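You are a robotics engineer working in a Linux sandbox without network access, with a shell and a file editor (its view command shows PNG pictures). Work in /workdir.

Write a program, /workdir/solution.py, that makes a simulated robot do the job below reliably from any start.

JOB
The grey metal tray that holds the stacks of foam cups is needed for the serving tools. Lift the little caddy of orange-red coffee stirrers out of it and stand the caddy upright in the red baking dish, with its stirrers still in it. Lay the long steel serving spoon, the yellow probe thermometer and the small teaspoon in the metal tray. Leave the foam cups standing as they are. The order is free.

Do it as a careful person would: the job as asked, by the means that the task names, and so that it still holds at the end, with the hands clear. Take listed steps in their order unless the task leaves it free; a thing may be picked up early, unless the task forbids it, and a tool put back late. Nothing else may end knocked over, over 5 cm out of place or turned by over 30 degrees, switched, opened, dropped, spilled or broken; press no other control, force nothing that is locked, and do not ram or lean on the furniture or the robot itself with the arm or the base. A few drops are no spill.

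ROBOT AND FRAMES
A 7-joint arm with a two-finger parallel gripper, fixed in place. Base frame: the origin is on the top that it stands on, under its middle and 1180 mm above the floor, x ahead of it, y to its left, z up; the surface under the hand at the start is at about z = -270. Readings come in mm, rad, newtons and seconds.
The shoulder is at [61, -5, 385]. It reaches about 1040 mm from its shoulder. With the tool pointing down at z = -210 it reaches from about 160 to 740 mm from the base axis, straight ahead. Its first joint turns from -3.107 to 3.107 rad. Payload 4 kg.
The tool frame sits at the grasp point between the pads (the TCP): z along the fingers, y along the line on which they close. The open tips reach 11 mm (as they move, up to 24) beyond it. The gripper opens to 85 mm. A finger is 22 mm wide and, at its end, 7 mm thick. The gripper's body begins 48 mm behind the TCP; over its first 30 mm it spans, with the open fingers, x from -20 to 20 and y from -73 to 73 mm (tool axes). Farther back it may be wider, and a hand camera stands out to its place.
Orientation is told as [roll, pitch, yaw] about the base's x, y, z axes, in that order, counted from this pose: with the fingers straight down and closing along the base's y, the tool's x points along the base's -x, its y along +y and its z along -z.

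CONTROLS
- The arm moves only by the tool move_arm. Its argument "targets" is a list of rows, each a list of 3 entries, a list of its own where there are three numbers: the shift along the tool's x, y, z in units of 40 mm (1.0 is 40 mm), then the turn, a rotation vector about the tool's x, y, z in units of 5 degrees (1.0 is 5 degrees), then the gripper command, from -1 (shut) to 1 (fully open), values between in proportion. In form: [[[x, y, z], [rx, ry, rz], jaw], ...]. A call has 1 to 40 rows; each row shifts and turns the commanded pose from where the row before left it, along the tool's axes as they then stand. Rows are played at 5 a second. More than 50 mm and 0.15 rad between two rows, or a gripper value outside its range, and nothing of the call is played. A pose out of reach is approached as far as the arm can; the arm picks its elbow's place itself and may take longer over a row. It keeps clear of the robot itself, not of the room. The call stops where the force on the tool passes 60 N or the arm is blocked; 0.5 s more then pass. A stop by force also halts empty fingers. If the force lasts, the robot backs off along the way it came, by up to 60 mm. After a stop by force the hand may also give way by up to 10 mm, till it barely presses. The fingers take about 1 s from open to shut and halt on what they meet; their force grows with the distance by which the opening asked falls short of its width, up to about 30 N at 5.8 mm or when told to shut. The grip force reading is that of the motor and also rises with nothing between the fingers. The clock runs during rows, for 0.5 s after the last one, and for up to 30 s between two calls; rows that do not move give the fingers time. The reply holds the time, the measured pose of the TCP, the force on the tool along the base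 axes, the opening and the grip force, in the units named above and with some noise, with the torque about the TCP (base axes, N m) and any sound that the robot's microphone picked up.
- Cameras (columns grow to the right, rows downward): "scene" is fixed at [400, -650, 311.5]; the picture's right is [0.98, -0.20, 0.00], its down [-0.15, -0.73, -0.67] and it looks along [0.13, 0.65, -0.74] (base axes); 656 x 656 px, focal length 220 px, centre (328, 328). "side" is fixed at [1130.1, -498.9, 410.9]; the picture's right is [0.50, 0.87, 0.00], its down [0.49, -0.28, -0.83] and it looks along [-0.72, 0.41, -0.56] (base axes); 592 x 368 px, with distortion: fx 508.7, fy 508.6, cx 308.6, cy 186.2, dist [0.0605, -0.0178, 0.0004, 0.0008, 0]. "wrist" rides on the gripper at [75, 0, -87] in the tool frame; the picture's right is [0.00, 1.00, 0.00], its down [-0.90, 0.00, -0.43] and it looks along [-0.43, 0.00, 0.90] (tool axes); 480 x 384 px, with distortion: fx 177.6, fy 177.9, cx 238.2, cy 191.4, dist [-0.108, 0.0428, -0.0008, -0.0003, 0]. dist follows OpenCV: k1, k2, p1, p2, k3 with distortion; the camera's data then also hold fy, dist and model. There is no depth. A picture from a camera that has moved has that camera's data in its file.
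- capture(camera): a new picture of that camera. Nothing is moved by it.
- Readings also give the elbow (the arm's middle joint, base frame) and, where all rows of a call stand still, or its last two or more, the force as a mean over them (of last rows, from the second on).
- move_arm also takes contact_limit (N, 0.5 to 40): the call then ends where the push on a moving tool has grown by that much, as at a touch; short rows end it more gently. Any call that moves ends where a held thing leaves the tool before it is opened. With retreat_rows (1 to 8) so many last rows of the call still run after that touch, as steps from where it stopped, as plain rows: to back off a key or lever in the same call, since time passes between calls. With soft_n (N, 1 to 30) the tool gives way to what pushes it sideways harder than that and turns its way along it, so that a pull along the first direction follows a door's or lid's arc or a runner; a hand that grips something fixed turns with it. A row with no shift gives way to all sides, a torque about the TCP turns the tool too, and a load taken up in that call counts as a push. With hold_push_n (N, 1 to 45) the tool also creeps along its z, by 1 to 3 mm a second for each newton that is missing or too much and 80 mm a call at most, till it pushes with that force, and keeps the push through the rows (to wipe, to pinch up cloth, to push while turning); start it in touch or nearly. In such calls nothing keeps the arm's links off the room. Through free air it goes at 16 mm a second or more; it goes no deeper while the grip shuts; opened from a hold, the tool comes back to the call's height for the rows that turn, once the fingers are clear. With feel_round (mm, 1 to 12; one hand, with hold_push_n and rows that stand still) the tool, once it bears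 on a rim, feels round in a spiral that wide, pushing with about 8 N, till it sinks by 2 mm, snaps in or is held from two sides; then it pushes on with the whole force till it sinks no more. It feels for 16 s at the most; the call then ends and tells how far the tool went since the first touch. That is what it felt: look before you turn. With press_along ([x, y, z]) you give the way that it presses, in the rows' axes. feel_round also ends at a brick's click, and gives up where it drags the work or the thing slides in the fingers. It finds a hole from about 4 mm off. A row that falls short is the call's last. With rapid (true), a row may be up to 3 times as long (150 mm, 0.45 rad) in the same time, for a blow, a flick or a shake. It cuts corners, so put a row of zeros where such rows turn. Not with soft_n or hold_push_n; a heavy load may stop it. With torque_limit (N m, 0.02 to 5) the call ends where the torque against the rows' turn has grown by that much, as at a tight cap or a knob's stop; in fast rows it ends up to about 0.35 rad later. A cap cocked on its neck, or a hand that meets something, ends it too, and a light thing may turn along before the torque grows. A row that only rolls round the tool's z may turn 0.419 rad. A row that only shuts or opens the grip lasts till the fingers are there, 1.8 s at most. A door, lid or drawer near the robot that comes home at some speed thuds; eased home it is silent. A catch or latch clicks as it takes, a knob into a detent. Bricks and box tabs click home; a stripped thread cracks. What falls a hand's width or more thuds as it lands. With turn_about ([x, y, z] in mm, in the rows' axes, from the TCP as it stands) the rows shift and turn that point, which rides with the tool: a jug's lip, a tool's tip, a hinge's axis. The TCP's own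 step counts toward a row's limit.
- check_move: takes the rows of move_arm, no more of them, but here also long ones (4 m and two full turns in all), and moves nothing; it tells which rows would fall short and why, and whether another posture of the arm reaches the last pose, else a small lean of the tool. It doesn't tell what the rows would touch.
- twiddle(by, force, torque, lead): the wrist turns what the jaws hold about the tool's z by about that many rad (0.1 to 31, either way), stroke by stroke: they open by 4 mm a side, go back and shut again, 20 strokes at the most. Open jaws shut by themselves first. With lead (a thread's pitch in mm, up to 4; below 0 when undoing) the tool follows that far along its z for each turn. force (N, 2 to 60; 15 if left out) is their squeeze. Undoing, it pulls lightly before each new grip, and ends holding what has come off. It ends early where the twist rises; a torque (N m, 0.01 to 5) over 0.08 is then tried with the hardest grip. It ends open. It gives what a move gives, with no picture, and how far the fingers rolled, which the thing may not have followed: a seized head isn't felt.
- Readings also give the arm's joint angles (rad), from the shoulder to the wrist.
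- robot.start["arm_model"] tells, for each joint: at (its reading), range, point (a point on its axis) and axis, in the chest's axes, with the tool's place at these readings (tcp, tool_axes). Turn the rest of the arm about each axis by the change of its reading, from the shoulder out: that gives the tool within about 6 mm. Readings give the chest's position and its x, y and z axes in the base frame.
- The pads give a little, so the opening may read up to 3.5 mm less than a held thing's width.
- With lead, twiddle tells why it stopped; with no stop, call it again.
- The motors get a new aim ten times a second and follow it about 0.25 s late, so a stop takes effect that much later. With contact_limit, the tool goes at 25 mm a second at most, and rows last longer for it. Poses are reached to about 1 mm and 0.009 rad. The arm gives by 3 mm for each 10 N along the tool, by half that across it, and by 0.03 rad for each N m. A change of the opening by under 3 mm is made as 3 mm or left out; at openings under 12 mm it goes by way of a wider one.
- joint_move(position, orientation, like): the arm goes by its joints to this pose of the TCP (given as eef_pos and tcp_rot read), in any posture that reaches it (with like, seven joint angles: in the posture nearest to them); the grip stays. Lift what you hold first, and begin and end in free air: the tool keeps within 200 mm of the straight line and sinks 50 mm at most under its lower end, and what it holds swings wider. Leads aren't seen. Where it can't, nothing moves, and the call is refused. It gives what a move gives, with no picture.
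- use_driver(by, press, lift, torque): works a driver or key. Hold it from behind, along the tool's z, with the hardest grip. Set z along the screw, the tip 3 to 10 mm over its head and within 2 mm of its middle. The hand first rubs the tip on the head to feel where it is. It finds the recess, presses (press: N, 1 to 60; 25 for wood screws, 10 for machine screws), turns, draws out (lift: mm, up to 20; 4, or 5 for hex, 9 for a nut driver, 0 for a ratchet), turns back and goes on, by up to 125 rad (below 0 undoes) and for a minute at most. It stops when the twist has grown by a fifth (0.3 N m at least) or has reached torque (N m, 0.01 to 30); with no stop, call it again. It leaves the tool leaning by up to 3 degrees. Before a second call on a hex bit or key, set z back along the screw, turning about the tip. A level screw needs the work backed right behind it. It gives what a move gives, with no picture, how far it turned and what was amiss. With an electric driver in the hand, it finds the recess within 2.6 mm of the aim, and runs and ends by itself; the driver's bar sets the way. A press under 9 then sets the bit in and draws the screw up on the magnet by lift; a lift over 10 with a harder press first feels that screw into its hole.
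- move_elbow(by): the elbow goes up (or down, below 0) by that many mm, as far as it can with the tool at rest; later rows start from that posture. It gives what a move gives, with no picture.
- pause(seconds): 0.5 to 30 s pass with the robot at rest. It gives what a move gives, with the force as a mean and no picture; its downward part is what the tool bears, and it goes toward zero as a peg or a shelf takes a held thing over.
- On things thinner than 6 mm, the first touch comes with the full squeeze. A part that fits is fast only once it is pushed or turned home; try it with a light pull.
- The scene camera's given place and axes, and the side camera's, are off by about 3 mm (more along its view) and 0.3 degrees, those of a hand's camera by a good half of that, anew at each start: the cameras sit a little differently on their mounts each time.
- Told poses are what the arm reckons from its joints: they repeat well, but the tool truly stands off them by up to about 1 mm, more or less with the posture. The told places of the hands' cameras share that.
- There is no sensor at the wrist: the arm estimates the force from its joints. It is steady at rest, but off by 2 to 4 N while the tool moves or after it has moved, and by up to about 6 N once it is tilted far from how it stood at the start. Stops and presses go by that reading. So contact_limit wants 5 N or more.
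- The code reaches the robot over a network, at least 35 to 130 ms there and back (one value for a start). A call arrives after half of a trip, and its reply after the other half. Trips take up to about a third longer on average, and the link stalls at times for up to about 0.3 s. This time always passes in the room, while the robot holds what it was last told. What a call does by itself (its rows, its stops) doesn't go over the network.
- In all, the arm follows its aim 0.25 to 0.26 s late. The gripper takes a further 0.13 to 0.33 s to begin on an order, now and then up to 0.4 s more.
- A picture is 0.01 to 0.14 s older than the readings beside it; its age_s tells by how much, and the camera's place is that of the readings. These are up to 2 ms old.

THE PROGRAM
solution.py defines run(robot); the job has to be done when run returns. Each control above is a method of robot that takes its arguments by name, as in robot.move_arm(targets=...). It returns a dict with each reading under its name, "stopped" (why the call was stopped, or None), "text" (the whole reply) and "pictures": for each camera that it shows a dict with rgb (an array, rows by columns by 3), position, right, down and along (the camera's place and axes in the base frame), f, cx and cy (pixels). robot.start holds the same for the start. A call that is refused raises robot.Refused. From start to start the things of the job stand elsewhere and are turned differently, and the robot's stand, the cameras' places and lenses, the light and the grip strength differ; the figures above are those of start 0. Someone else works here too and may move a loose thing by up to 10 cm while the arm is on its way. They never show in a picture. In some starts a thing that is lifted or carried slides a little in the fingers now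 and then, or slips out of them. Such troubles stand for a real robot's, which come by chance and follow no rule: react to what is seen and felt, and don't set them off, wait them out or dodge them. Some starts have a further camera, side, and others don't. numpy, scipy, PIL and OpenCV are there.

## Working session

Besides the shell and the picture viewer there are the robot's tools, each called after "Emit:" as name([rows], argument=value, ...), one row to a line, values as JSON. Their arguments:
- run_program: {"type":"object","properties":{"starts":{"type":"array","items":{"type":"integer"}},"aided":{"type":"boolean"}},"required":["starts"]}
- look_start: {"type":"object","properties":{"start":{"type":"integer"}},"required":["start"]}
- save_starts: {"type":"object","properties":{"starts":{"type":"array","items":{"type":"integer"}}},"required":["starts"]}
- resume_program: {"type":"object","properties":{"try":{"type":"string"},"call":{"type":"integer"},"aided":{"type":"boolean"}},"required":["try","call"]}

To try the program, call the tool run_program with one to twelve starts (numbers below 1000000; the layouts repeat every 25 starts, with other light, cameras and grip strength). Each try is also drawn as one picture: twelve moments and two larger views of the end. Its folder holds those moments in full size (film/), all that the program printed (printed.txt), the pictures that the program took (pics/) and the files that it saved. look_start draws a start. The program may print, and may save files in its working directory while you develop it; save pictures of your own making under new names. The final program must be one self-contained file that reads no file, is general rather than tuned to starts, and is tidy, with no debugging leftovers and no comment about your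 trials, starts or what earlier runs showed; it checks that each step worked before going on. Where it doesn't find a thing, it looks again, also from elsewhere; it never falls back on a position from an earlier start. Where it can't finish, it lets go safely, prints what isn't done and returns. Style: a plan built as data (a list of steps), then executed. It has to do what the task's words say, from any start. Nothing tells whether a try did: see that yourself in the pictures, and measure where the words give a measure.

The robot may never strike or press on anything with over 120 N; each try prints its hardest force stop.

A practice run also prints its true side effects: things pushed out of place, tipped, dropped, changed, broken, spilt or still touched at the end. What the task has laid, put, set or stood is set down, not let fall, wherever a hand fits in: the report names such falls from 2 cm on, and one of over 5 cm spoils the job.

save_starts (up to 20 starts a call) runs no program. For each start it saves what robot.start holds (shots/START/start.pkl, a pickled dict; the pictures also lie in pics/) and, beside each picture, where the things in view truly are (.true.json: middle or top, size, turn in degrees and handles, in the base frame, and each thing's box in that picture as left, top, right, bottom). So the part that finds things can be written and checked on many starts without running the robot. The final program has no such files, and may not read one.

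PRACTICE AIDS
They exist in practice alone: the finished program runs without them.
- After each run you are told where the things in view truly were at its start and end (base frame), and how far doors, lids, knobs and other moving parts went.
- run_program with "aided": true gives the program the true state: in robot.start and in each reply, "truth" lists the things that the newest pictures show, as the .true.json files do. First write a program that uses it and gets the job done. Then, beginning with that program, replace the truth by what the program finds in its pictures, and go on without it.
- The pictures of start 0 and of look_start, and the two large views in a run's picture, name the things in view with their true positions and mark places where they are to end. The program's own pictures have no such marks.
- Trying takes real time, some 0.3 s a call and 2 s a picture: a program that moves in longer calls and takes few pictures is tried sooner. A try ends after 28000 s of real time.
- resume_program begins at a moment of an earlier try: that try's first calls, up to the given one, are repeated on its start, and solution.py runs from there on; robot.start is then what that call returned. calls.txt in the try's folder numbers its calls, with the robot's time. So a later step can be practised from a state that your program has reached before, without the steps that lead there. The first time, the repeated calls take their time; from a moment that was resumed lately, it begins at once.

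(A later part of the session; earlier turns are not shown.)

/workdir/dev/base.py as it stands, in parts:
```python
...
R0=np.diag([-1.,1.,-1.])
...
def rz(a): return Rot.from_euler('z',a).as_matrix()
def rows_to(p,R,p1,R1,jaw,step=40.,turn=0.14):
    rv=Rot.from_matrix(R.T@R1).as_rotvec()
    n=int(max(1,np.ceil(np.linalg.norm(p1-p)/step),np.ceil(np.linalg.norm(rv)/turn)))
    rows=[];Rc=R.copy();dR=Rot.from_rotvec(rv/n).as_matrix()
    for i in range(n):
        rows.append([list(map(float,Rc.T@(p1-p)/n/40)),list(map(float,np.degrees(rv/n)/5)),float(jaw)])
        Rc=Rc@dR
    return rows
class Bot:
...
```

```bash
cd /workdir; ls runs/004_start0/pics/*.png; head -c 2500 runs/004_start0/printed.txt; cat > dev/mont.py <<'E'
import sys
from PIL import Image,ImageDraw
def mont(files,out,cols=3,scale=1.0):
    ims=[Image.open(f).convert('RGB') for f in files]
    w=int(max(i.width for i in ims)*scale);h=int(max(i.height for i in ims)*scale)
    W=Image.new('RGB',(cols*w,-(-len(ims)//cols)*h))
    for k,i in enumerate(ims):
        i=i.resize((int(i.width*scale),int(i.height*scale)),Image.LANCZOS)
        ImageDraw.Draw(i).text((3,i.height-12),files[k][-24:],fill=(255,255,0))
        W.paste(i,((k%cols)*w,(k//cols)*h))
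    W.save(out)
if __name__=='__main__': mont(sys.argv[4:],sys.argv[1],int(sys.argv[2]),float(sys.argv[3]))
E
python3 dev/mont.py pics/m1.png 3 1.35 $(ls runs/004_start0/pics/*wrist.png | tail -9)
```

```text
runs/004_start0/pics/000_scene.png
runs/004_start0/pics/000_side.png
runs/004_start0/pics/000_wrist.png
runs/004_start0/pics/006_wrist.png
runs/004_start0/pics/009_wrist.png
runs/004_start0/pics/011_wrist.png
runs/004_start0/pics/015_wrist.png
runs/004_start0/pics/018_wrist.png
runs/004_start0/pics/021_wrist.png
runs/004_start0/pics/024_wrist.png
runs/004_start0/pics/026_wrist.png
runs/004_start0/pics/030_wrist.png
runs/004_start0/pics/032_wrist.png
runs/004_start0/pics/035_side.png
runs/004_start0/pics/036_scene.png
go [500   0 150] [0. 0. 0.] -> [500.0, 0.0, 150.3] [-0.001, -0.002, 0.0] [0.438, 0.74, 0.663, 1.885, -0.656, 0.745, -2.543] None [1.5, -0.7, -0.2] 1.2 []
t: 1.2
eef_pos: [500.0, 0.0, 150.3]
tcp_rot: [-0.001, -0.002, 0.0]
contact_force: [1.5, -0.7, -0.2]
moment: [0.19, 0.06, 0.16]
opening: 85.3
grip_force: 0.1
joint angles: [0.438, 0.74, 0.663, 1.885, -0.656, 0.745, -2.543]
elbow: [322.0, 115.1, 693.1]
joints allow a turn about the tool's z of: [0.873, -6.283]
chest position: [0.0, -0.1, 384.8]
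chest axes: [[1.0, 0.0, 0.0], [0.0, 1.0, 0.0], [0.0, 0.0, 1.0]]
go [500   0 150] [0. 0. 1.] -> [499.6, -0.2, 149.6] [0.006, 0.004, 1.0] [0.271, 0.689, 0.405, 1.873, -0.414, 0.67, -1.761] None [-0.3, -0.1, 0.9] 3.5 []
go [500   0 150] [0. 0. 2.] -> [499.9, 0.4, 150.7] [-0.007, 0.0, 2.0] [0.087, 0.658, 0.133, 1.874, -0.148, 0.613, -1.0] None [1.1, -0.9, -0.1] 5.7 []
go [500   0 150] [0.   0.   3.14] -> [500.3, 0.2, 150.5] [0.002, -0.003, -3.136] [-0.133, 0.677, -0.194, 1.854, 0.209, 0.632, -0.183] None [-0.8, -0.4, 0.8] 8.1 []
taken ['stopped', 'text', 'taken', 'truth', 'pictures']
go [353. 428. -70.] [0.   0.   3.14] -> [355.8, 429.1, -70.6] [-0.003, -0.003, 3.135] [0.967, 1.225, 0.009, 1.508, -0.031, 0.408, -0.942] None [0.9, 0.0, 0.6] 11.5 []
go [ 353.  428. -170.] [0.   0.   3.14] -> [352.8, 427.1, -169.5] [0.003, 0.005, -3.14] [0.983, 1.443, 0.019, 1.372, -0.04, 0.326, -0.939] None [1.1, 0.8, -0.3] 12.9 []
go [353. 428. -70.] [0.   0.   3.14] -> [353.6, 428.2, -70.4] [0.003, -0.002, -3.14] [0.965, 1.223, -0.003, 1.51, 0.009, 0.41, -0.974] None [-0.3, 0.1, -0.2] 14.2 []
go [419. 154. -70.] [0.   0.   3.14] -> [418.1, 153.7, -70.3] [-0.005, -0.002, 3.14] [0.391, 1.159, -0.009, 1.969, 0.216, 0.014, -0.613] None [0.5, 0.5, 0.6] 16.6 []
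go [419. 154. -70.] [0.   0.   3.14] -> [419.2, 154.0, -70.4] [-0.003, -0.002, 3.14] [0.391, 1.159, -0.009, 1.965, 0.215, 0.017, -0.613] None [1.0, -0.3, 0.4] 17.4 []
go [ 434. -154.  -70.] [0.   0.   3.14] -> [434.5, -152.6, -68.4] [0.007, 0.0, -3.14] [-0.412, 1.157, -0.037, 1.925, 0.586, 0.072, -0.187] None [0.7, 0.6, 1.0] 20.4 []
go [ 434. -154. -210.] [0.   0.   3.14] -> [434.4, -155.2, -208.9] [-0.004, 0.007, -3.14] [-0.377, 1.499, 0.03, 1.693, 0.564, -0.066, -0.182] None [0.3, -0.5, 0.2] 22.6 []
go [ 434. -154.  -70.] [0.   0.   3.14] -> [434.7, -153.4, -70.8] [-0.002, -0.002, -3.14] [-0.426, 1.162, -0.045, 1.916, 0.564, 0.077, -0.152] None [0.1, -0.1, 0.1] 24.2 []
go [ 598. -164.  -70.] [0.   0.   3.14] -> [597.8, -164.6, -70.7] 
```

View /workdir/pics/m1.png

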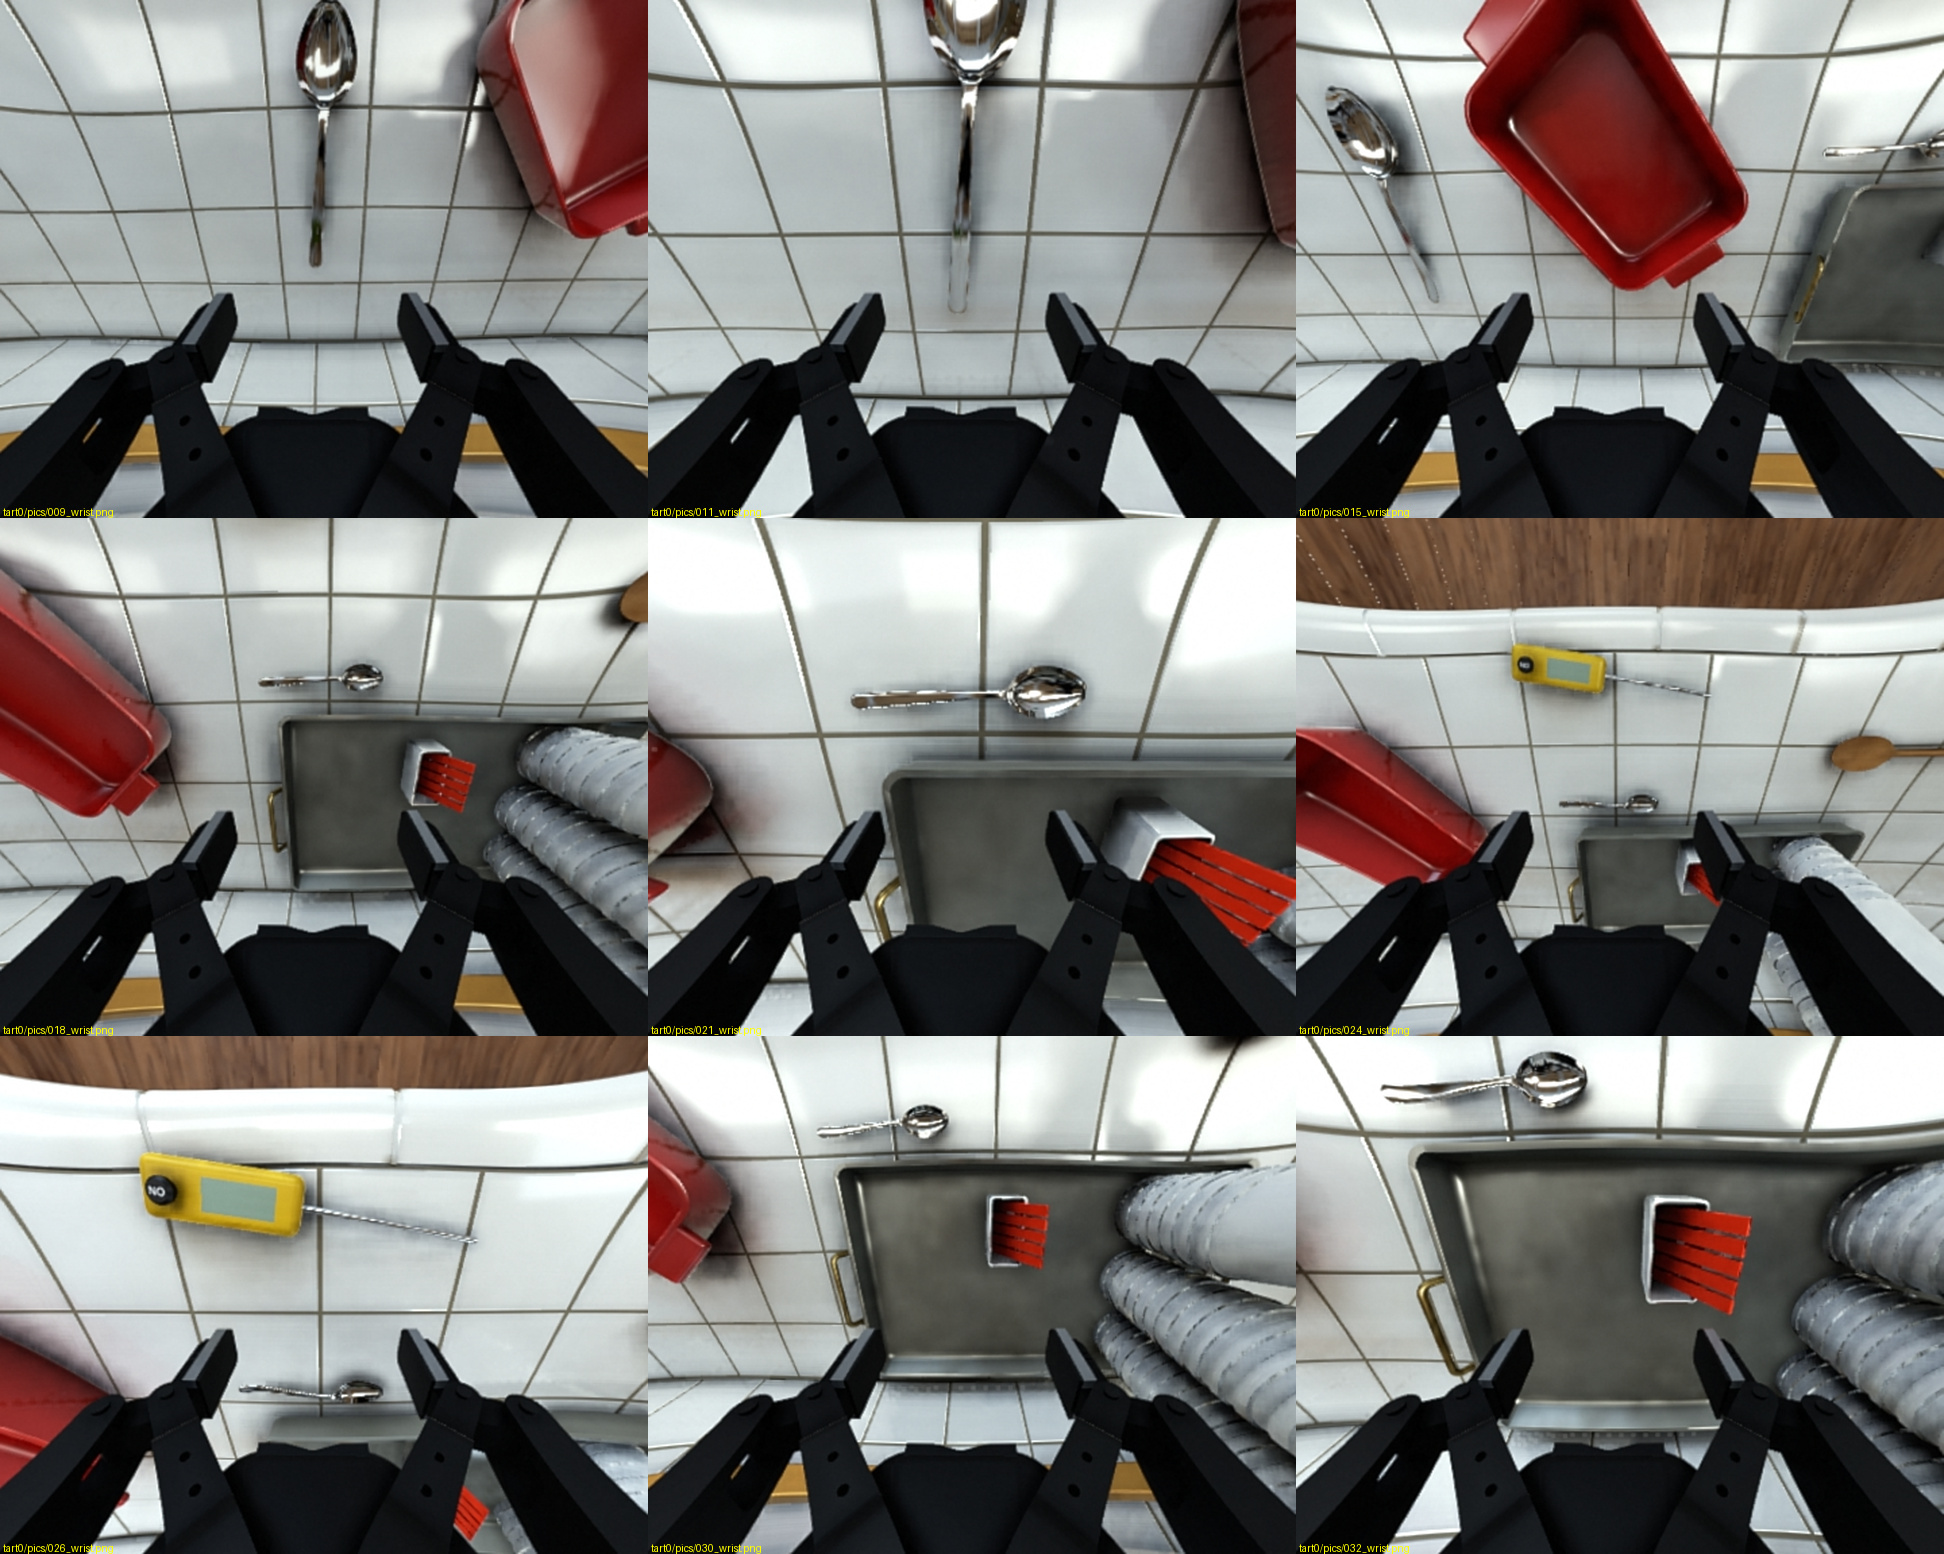

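```bash
cd /workdir; cat > dev/cam.py <<'E'
import numpy as np, cv2, json
from PIL import Image
def load(f):
    f=f.replace('.png','')
    d=json.load(open(f+'.json'))
    for k in('position','right','down','along'): d[k]=np.array(d[k],float)
    d['rgb']=np.array(Image.open(f+'.png').convert('RGB'))
    return d
def project(c,P):
    d=np.asarray(P,float)-c['position']
    z=d@c['along'];zz=np.maximum(z,1e-3)
    x=d@c['right']/zz;y=d@c['down']/zz
    r2=x*x+y*y
    if 'dist' in c:
        k1,k2,p1,p2,k3=c['dist']
        s=1+k1*r2+k2*r2**2+k3*r2**3
        x,y=x*s+2*p1*x*y+p2*(r2+2*x*x),y*s+p1*(r2+2*y*y)+2*p2*x*y
    u=c['cx']+c['f']*x;v=c['cy']+c.get('fy',c['f'])*y
    bad=(z<1)|(r2>4.5)
    return np.stack([np.where(bad,-1e4,u),np.where(bad,-1e4,v)],-1)
def ray(c,uv):
    K=np.array([[c['f'],0,c['cx']],[0,c.get('fy',c['f']),c['cy']],[0,0,1.]])
    n=cv2.undistortPointsIter(np.array(uv,float).reshape(-1,1,2),K,np.array(c.get('dist',[0,0,0,0,0.]),float),None,None,(3,100,1e-8)).reshape(-1,2)
    return n[:,:1]*c['right']+n[:,1:]*c['down']+c['along']
def onz(c,uv,z):
    r=ray(c,uv);return c['position']+r*((z-c['position'][2])/r[:,2:])
def ortho(c,x0,x1,y0,y1,z,res,off=0):
    X,Y=np.meshgrid(np.arange(x0,x1,res),np.arange(y1,y0,-res))
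    uv=project(c,np.stack([X,Y,np.full_like(X,z,dtype=float)],-1)).astype(np.float32)+off
    return cv2.remap(c['rgb'],uv[...,0],uv[...,1],cv2.INTER_CUBIC)
def tri(cs,uvs):
    A=np.zeros((3,3));b=np.zeros(3)
    for c,uv in zip(cs,uvs):
        r=ray(c,[uv])[0];r/=np.linalg.norm(r);M=np.eye(3)-np.outer(r,r);A+=M;b+=M@c['position']
    return np.linalg.solve(A,b)
E
python3 - <<'E'
import sys;sys.path.insert(0,'dev')
from cam import *
P='runs/004_start0/pics/'
ims=[]
for n in ('000_wrist','006_wrist','018_wrist','000_scene'):
    c=load(P+n);o=ortho(c,0,900,-750,650,-270,2.0);ims.append(o)
Image.fromarray(np.hstack(ims)).save('pics/o1.png')
a=Image.open(P+'035_side.png').resize((1184,736),Image.LANCZOS);b=Image.open(P+'036_scene.png').crop((130,100,450,420)).resize((736,736),Image.LANCZOS)
W=Image.new('RGB',(1920,736));W.paste(a,(0,0));W.paste(b,(1184,0));W.save('pics/h1.png')
E
```

```text
(no output)
```

View /workdir/pics/o1.png

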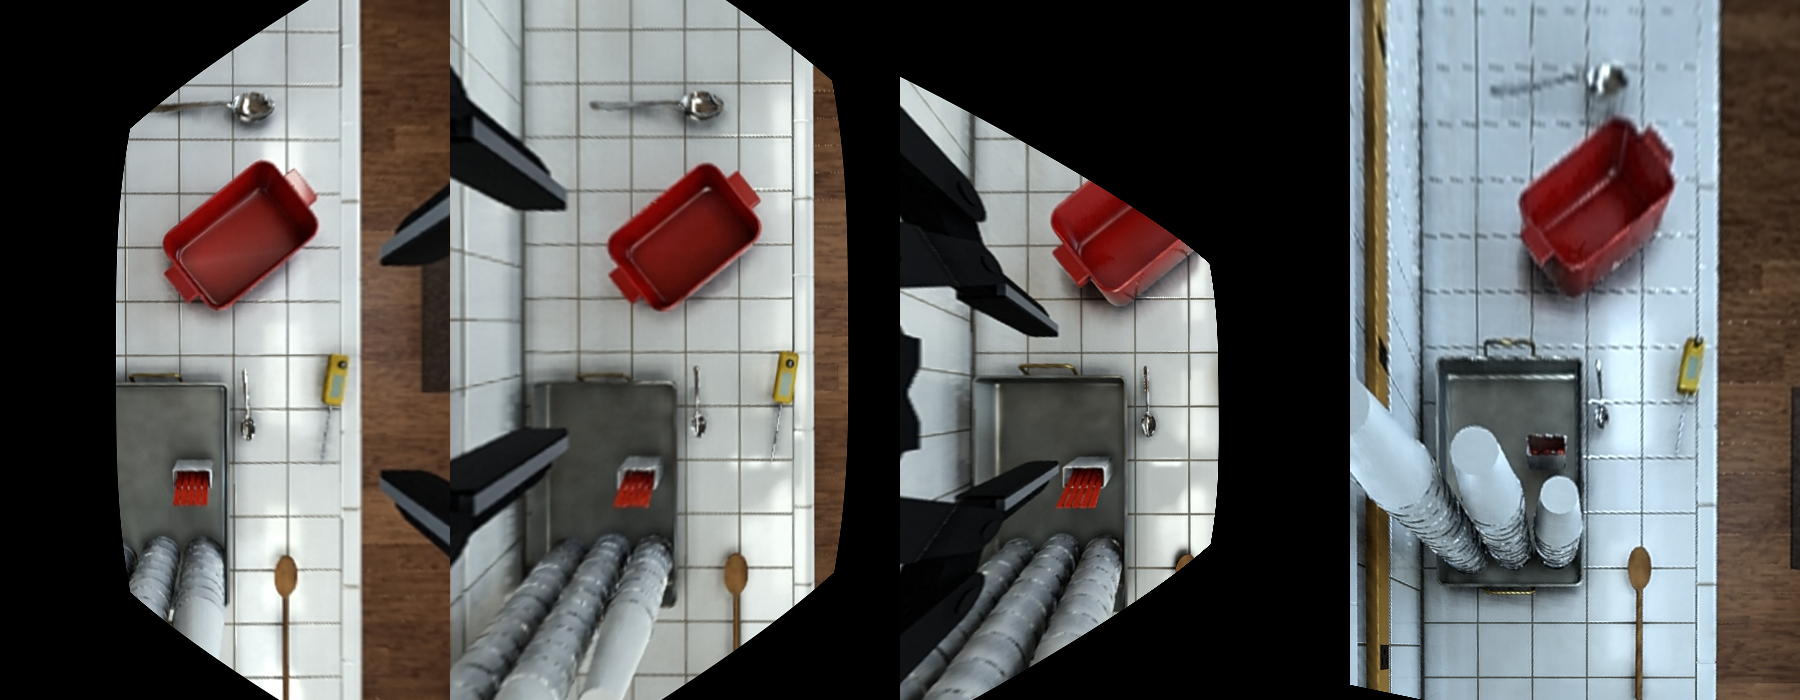

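View /workdir/pics/h1.png

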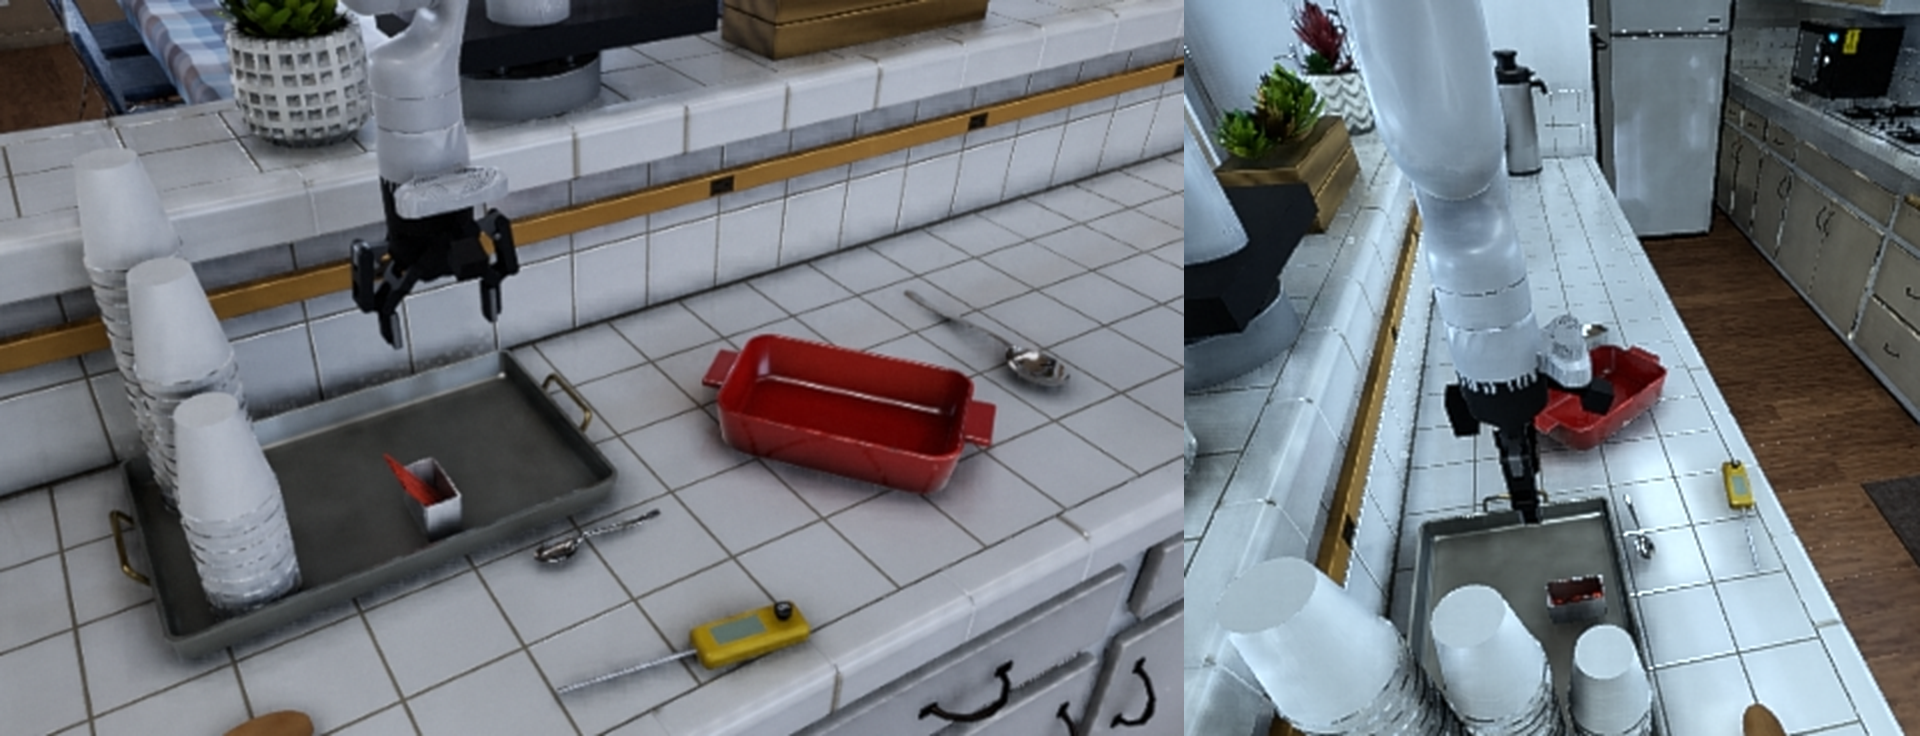

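```bash
cd /workdir; python3 - <<'E'
import sys;sys.path.insert(0,'dev')
from cam import *
from PIL import ImageDraw
# xz sections: median along y
def sect(c,y0,y1):
    X,Z=np.meshgrid(np.arange(60,260,0.5),np.arange(60,-300,-0.5))
    acc=[]
    for y in np.linspace(y0,y1,15):
        uv=project(c,np.stack([X,np.full_like(X,y),Z],-1)).astype(np.float32)
        acc.append(cv2.remap(c['rgb'],uv[...,0],uv[...,1],cv2.INTER_CUBIC))
    return np.median(acc,0).astype(np.uint8)
L=[('shots/18/pics/000_scene',-650,-450),('shots/0/pics/000_scene',-900,-680),('shots/0/pics/000_side',100,450),('shots/7/pics/000_side',100,450)]
ims=[sect(load(f),a,b) for f,a,b in L]
out=[]
for im in ims:
    im=Image.fromarray(im);d=ImageDraw.Draw(im)
    for x in range(75,260,25): d.line([((x-60)*2,0),((x-60)*2,720)],fill=(0,200,255) if x%50==0 else (0,90,120));d.text(((x-60)*2+2,2),str(x),fill=(255,0,0))
    for z in range(50,-300,-50): d.line([(0,(60-z)*2),(400,(60-z)*2)],fill=(0,200,255));d.text((2,(60-z)*2),str(z),fill=(255,0,0))
    out.append(np.array(im))
Image.fromarray(np.hstack(out)).save('pics/o1.png')
E
```

```text
(no output)
```

View /workdir/pics/o1.png

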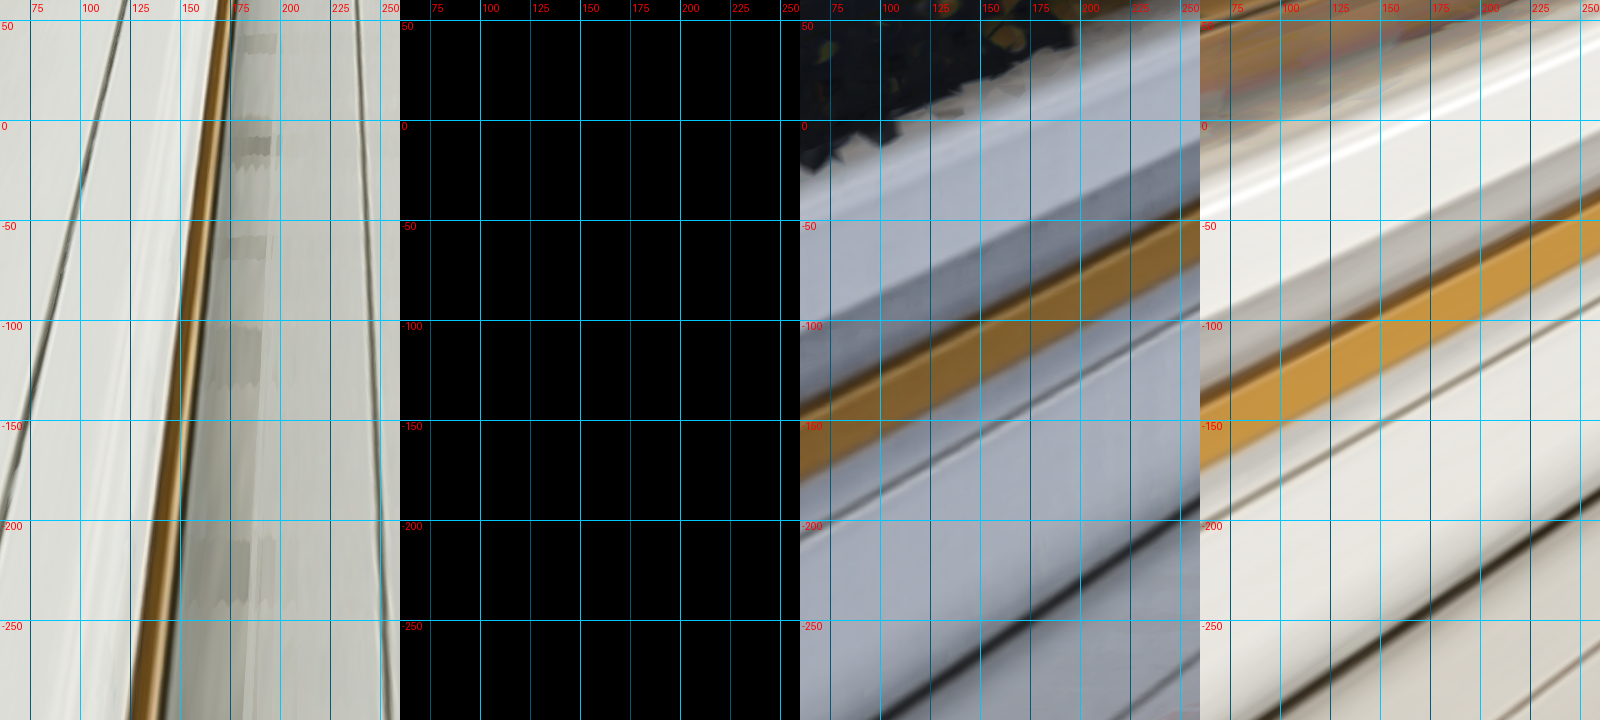

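```bash
cd /workdir; cat > dev/objview.py <<'E'
from cam import *
from PIL import ImageDraw
def objview(c,cen,yaw,z,hx,hy,res,grid=20):
    X,Y=np.meshgrid(np.arange(-hx,hx,res),np.arange(hy,-hy,-res))
    a=np.radians(yaw)
    P=np.stack([cen[0]+X*np.cos(a)-Y*np.sin(a),cen[1]+X*np.sin(a)+Y*np.cos(a),np.full_like(X,z,dtype=float)],-1)
    uv=project(c,P).astype(np.float32)
    im=Image.fromarray(cv2.remap(c['rgb'],uv[...,0],uv[...,1],cv2.INTER_CUBIC));d=ImageDraw.Draw(im)
    for x in range(-(hx//grid)*grid,hx,grid):
        for y in range(-(hy//grid)*grid,hy,grid):
            u,v=(x+hx)/res,(hy-y)/res;d.line([(u-2,v),(u+2,v)],fill=(0,255,255));d.line([(u,v-2),(u,v+2)],fill=(0,255,255))
        d.text(((x+hx)/res-6,1),str(x),fill=(255,0,255))
    for y in range(-(hy//grid)*grid,hy,grid): d.text((1,(hy-y)/res-5),str(y),fill=(255,0,255))
    return im
def pack(ims,out,W=1900):
    x=y=h=0;pos=[]
    for i in ims:
        if x+i.width>W: x=0;y+=h;h=0
        pos.append((x,y));x+=i.width+4;h=max(h,i.height+4)
    o=Image.new('RGB',(W,y+h))
    for i,p in zip(ims,pos): o.paste(i,p)
    o.save(out)
E
python3 - <<'E'
import sys;sys.path.insert(0,'dev')
from objview import *
P='runs/004_start0/pics/'
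L=lambda n:load(P+'%03d_wrist'%n)
ims=[objview(L(9),(413,428),-4,-256,150,45,0.32),objview(L(11),(413,428),-4,-256,150,45,0.32),
objview(L(21),(494,-154),-87,-261,85,30,0.28,10),objview(L(32),(494,-154),-87,-261,85,30,0.28,10),objview(L(26),(494,-154),-87,-270,85,30,0.28,10),
objview(L(26),(658,-164),81,-250,125,35,0.3,10),objview(L(32),(390,-281),0,-221,55,55,0.25,10),objview(L(32),(390,-281),0,-194,55,55,0.25,10),
objview(L(15),(479,154),-141,-212,165,100,0.5),objview(L(15),(479,154),-141,-265,165,100,0.5),objview(L(30),(322,-320),0,-245,150,250,0.8)]
pack(ims,'pics/o1.png')
E
```

```text
(no output)
```

View /workdir/pics/o1.png

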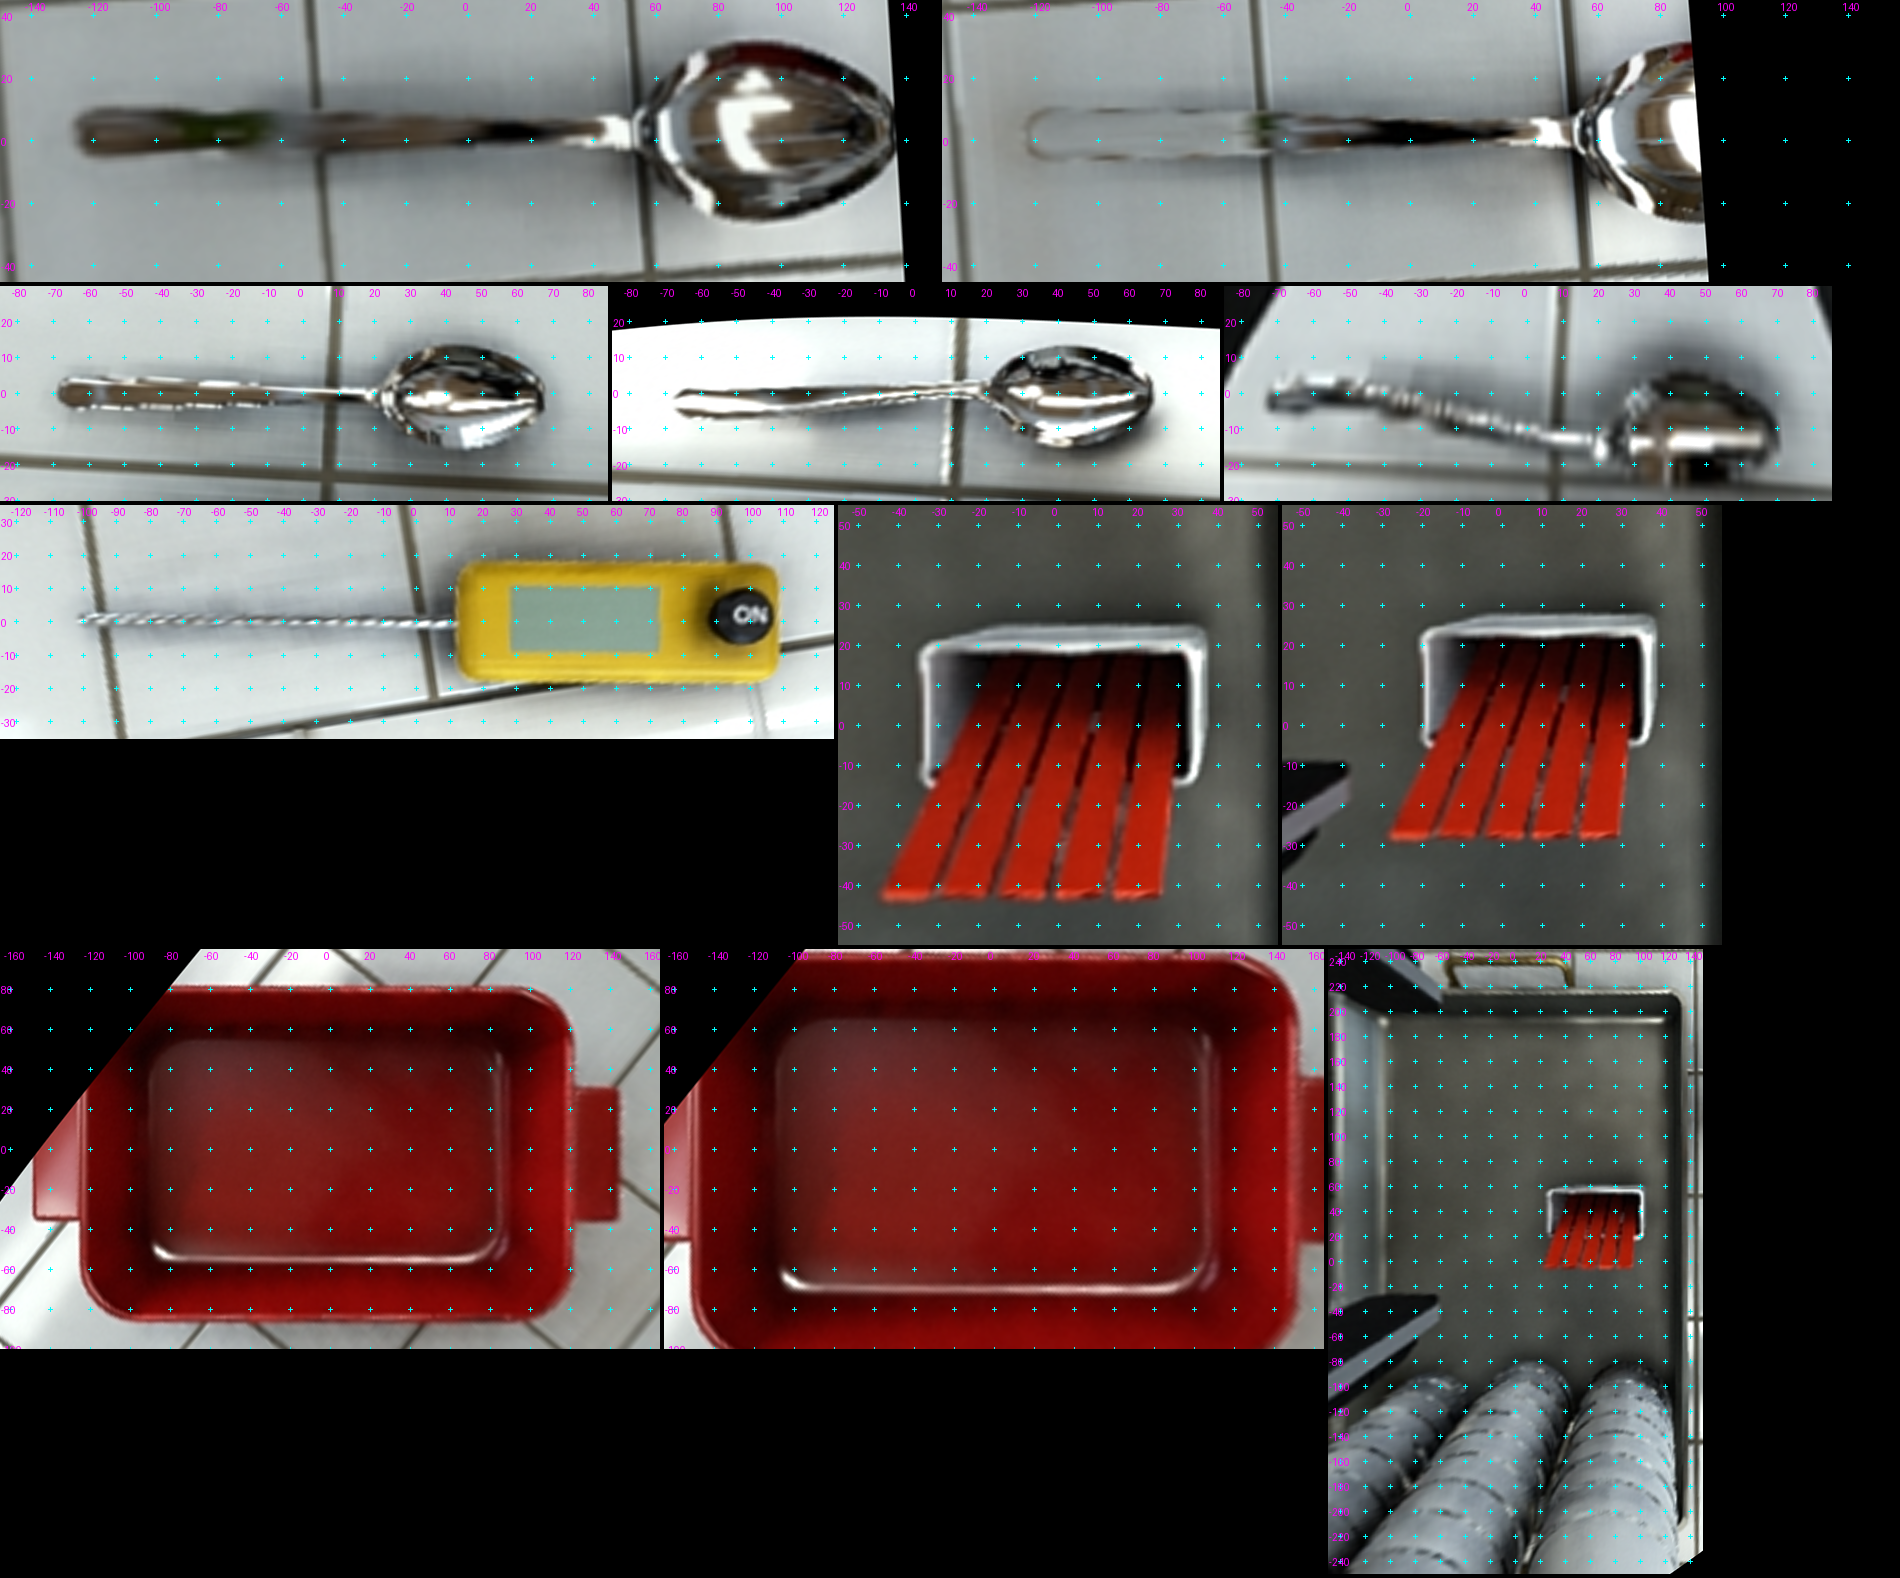

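```bash
cd /workdir && cat dev/base.py > solution.py; cat >> solution.py <<'E'
def jaw_of(w): return w/85*2-1
def ext(w): return 11+np.sqrt(57.15**2-(w/2-5)**2)-43.1
def run(robot):
    b=Bot(robot)
    T={t['name']:t for t in robot.start['truth']}
    zc=-270
    def show(tag):
        l=b.last;print(tag,l['t'],l['eef_pos'],'F',l['contact_force'],'open',l['opening'],l['grip_force'],l['stopped'],[x for x in l['text'].split('\n') if x.split(':')[0] not in ('t','eef_pos','tcp_rot','contact_force','moment','opening','grip_force','joint angles','elbow','chest position','chest axes',"joints allow a turn about the tool's z of")])
    def go(p,R,**k):
        rows=rows_to(b.p,b.R,np.array(p,float),R,b.jaw,k.pop('step',40.))+[[[0,0,0],[0,0,0],b.jaw]]
        b.last=robot.move_arm(targets=rows,**k)
    def grip(w,n=1):
        b.jaw=jaw_of(w);b.last=robot.move_arm(targets=[[[0,0,0],[0,0,0],b.jaw]]*n)
    for a in (1,2,3.14): go([500,0,150],rz(a)@R0)
    R=rz(np.pi)@R0
    go([560,-20,-200],R)
    for w in (85,50,24,0):
        grip(w,3);show('w%d'%w)
        go([560,-20,zc+ext(w)+8],R);show(' above')
        go([560,-20,zc+ext(w)-8],R,contact_limit=5,step=2);show(' touch exp %.1f'%(zc+ext(w)))
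        b.last=robot.pause(seconds=0.5);show(' pause')
        go(b.p+[0,0,1],R);show(' up1')
        go(b.p+[0,0,1],R);show(' up1')
        go([560,-20,-220],R)
    def pp(name,s,w0,ztip,yaw,dst,dyaw,dz):
        t=T[name];c=np.array(t['centre'],float);a=np.radians(t['yaw'])
        p=c[:2]+s*np.array([np.cos(a),np.sin(a)]);R=rz(yaw)@R0
        grip(85)
        go([*b.p[:2],-110],b.R);go([*p,-110],R);go([*p,zc+130],R);robot.capture(camera='wrist')
        grip(w0);go([*p,zc+60],R);robot.capture(camera='wrist')
        z=zc+ztip+ext(w0)
        go([*p,z+10],R);go([*p,z],R,contact_limit=6,step=3);show(name+' down')
        grip(0,2);show(' shut');robot.capture(camera='wrist')
        go([*p,z+20],R,step=10);show(' lift');go([*p,-130],R,step=25);show(' lift');robot.capture(camera='wrist');r=robot.capture(camera='side')
        print([ (x['centre'],x['yaw'],x['tilt']) for x in r['truth'] if x['name']==name],b.p)
        R=rz(dyaw)@R0
        go([*dst,-130],R,step=30);show(' carry');robot.capture(camera='wrist')
        go([*dst,z+dz+12],R,step=25);go([*dst,z+dz-8],R,contact_limit=5,step=2);show(' set exp %.1f'%(z+dz))
        grip(w0,2);show(' open');go([*dst,z+dz+20],R,step=10);go([*dst,-110],R);r=robot.capture(camera='wrist')
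        print([ (x['centre'],x['yaw'],x['tilt']) for x in r['truth'] if x['name']==name])
    pp('stirrer caddy',0,85,30,np.pi/2,[479,154],np.radians(129),1)
    pp('serving spoon',20,36,1.5,np.radians(176),[280,-300],np.radians(86+0),3)
    pp('probe thermometer',50,60,4,np.radians(81),[350,-215],np.radians(90),3)
    pp('teaspoon',0,28,1.5,np.radians(93),[410,-260],np.radians(90),3)
E
cp solution.py dev/explore2.py
```

```text
(no output)
```

Emit:
run_program(starts=[0], aided=true)

```text
start 0: the program ran to its end; ended at 158 s after 128 calls; force stops 0; side effects: none; picture: runs/005_start0/film.png
truly, at the start (base frame, mm): stirrer caddy middle [390.0, -281.0, -243.0], turned 0.0 degrees; dish top [479.0, 154.0, -265.0], turned -141.0 degrees; serving spoon middle [413.0, 428.0, -259.0], turned -4.0 degrees; galvanised cup tray top [322.0, -320.0, -267.0], turned 0.0 degrees; probe thermometer middle [658.0, -164.0, -260.0], turned 81.0 degrees; teaspoon middle [494.0, -154.0, -263.0], turned -87.0 degrees; probe thermometer on button middle [673.0, -75.0, -242.0], slid to -0.0 (shut 0.0, open 4.0); coffee stirrer middle [414.0, -290.0, -228.0], turned 0.0 degrees; coffee stirrer middle [402.0, -290.0, -228.0], turned 0.0 degrees; coffee stirrer middle [390.0, -290.0, -228.0], turned 0.0 degrees; coffee stirrer middle [378.0, -290.0, -228.0], turned 0.0 degrees; baking dish middle [479.0, 154.0, -241.0], turned -141.0 degrees; coffee stirrer middle [366.0, -290.0, -228.0], turned 0.0 degrees; foam cup middle [323.0, -455.0, -24.0], turned 0.0 degrees
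truly, at the end (base frame, mm): stirrer caddy middle [479.0, 154.0, -242.0], turned 39.0 degrees; dish top [479.0, 154.0, -265.0], turned -141.0 degrees; serving spoon middle [360.0, 368.0, -259.0], turned -13.0 degrees; galvanised cup tray top [322.0, -320.0, -267.0], turned 0.0 degrees; probe thermometer middle [350.0, -267.0, -256.0], turned 90.0 degrees; teaspoon middle [411.0, -260.0, -259.0], turned -90.0 degrees; probe thermometer on button middle [351.0, -177.0, -238.0], slid to -0.0 (shut 0.0, open 4.0); galvanised cup tray middle [322.0, -320.0, -245.0], turned 0.0 degrees; foam cup middle [408.0, -455.0, -122.0], turned 0.0 degrees; foam cup middle [408.0, -455.0, -106.0], turned 0.0 degrees; foam cup middle [408.0, -455.0, -139.0], turned 0.0 degrees; foam cup middle [408.0, -455.0, -155.0], turned 0.0 degrees; foam cup middle [408.0, -455.0, -172.0], turned 0.0 degrees; foam cup middle [408.0, -455.0, -188.0], turned 0.0 degrees; foam cup middle [323.0, -455.0, -123.0], turned 0.0 degrees; foam cup middle [323.0, -455.0, -106.0], turned 0.0 degrees
truly, parts that move: probe thermometer on button slides from 0 (shut) to 4 (open) mm: -0 at the start, -0 to -0 on the way, -0 at the end; tea towel drawer slides from 0 (shut) to 400 (open) mm: 0 at the start, 0 to 0 on the way, 0 at the end; serving spoon drawer slides from 0 (shut) to 400 (open) mm: 0 at the start, 0 to 0 on the way, 0 at the end
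in row 9: the force on the tool changed by as much as was asked; the commanded pose now lies on the row's line, as far along as the tool got ["stopped in row 9: the force on the tool changed by as much as was asked; the commanded pose now lies on the row's line, as far along as the tool got"]
 open 100.1 [279.7, -300.3, -242.1] F [-1.5, -1.2, 0.2] open 36.0 0.0 None ['mean force: [-1.41, -0.74, 0.33]']
[([360.0, 368.0, -259.0], -13.0, 14)]
probe thermometer down 114.9 [665.9, -114.1, -247.1] F [-0.3, 0.1, -0.2] open 60.0 0.0 None []
 shut 116.5 [666.1, -114.2, -246.8] F [-0.3, 0.2, 0.3] open 38.0 29.4 None ['mean force: [-0.28, 0.1, 0.02]']
 lift 118.0 [666.1, -115.1, -227.5] F [0.4, 0.0, -2.4] open 38.0 29.9 None []
 lift 119.5 [665.2, -113.4, -129.2] F [0.6, -0.5, 0.2] open 38.0 30.0 None []
[([657.0, -164.0, -142.0], 81.0, 1)] [ 665.2 -113.4 -129.2]
 carry 122.9 [350.4, -213.7, -129.5] F [0.3, -0.7, -1.1] open 38.0 29.9 None []
 set exp -243.7 127.3 [350.6, -215.7, -242.8] F [1.0, -1.2, -0.3] open 38.0 29.7 stopped in row 9: the force on the tool changed by as much as was asked; the commanded pose now lies on the row's line, as far along as the tool got ["stopped in row 9: the force on the tool changed by as much as was asked; the commanded pose now lies on the row's line, as far along as the tool got"]
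 open 128.9 [349.6, -215.2, -242.8] F [-0.1, 0.2, -0.5] open 60.0 0.1 None ['mean force: [0.47, -0.38, -0.45]']
[([350.0, -267.0, -256.0], 90.0, 0)]
teaspoon down 142.2 [493.6, -154.2, -245.1] F [0.4, -1.1, 0.0] open 28.1 0.0 None []
 shut 144.1 [494.3, -154.0, -244.8] F [0.7, -0.3, -0.3] open 6.4 28.6 None ['mean force: [0.71, -0.47, -0.36]']
 lift 145.6 [493.9, -153.8, -224.1] F [0.5, -0.5, -0.2] open 6.4 28.7 None []
 lift 147.2 [493.6, -154.8, -130.2] F [0.7, -0.6, 0.4] open 6.4 28.7 None []
[([494.0, -155.0, -148.0], -87.0, 0)] [ 493.6 -154.8 -130.2]
 carry 149.2 [409.8, -259.1, -130.2] F [-0.4, 0.0, 0.8] open 6.4 29.0 None []
 set exp -241.2 153.3 [410.6, -260.5, -240.9] F [-0.4, -1.7, 1.6] open 6.4 28.4 stopped in row 9: the force on the tool changed by as much as was asked; the commanded pose now lies on the row's line, as far along as the tool got ["stopped in row 9: the force on the tool changed by as much as was asked; the commanded pose now lies on the row's line, as far along as the tool got"]
 open 154.8 [410.6, -260.5, -240.9] F [-0.2, -1.7, 1.1] open 28.1 0.1 None ['mean force: [-0.14, -1.77, 1.31]']
[([411.0, -260.0, -259.0], -90.0, 0)]
```

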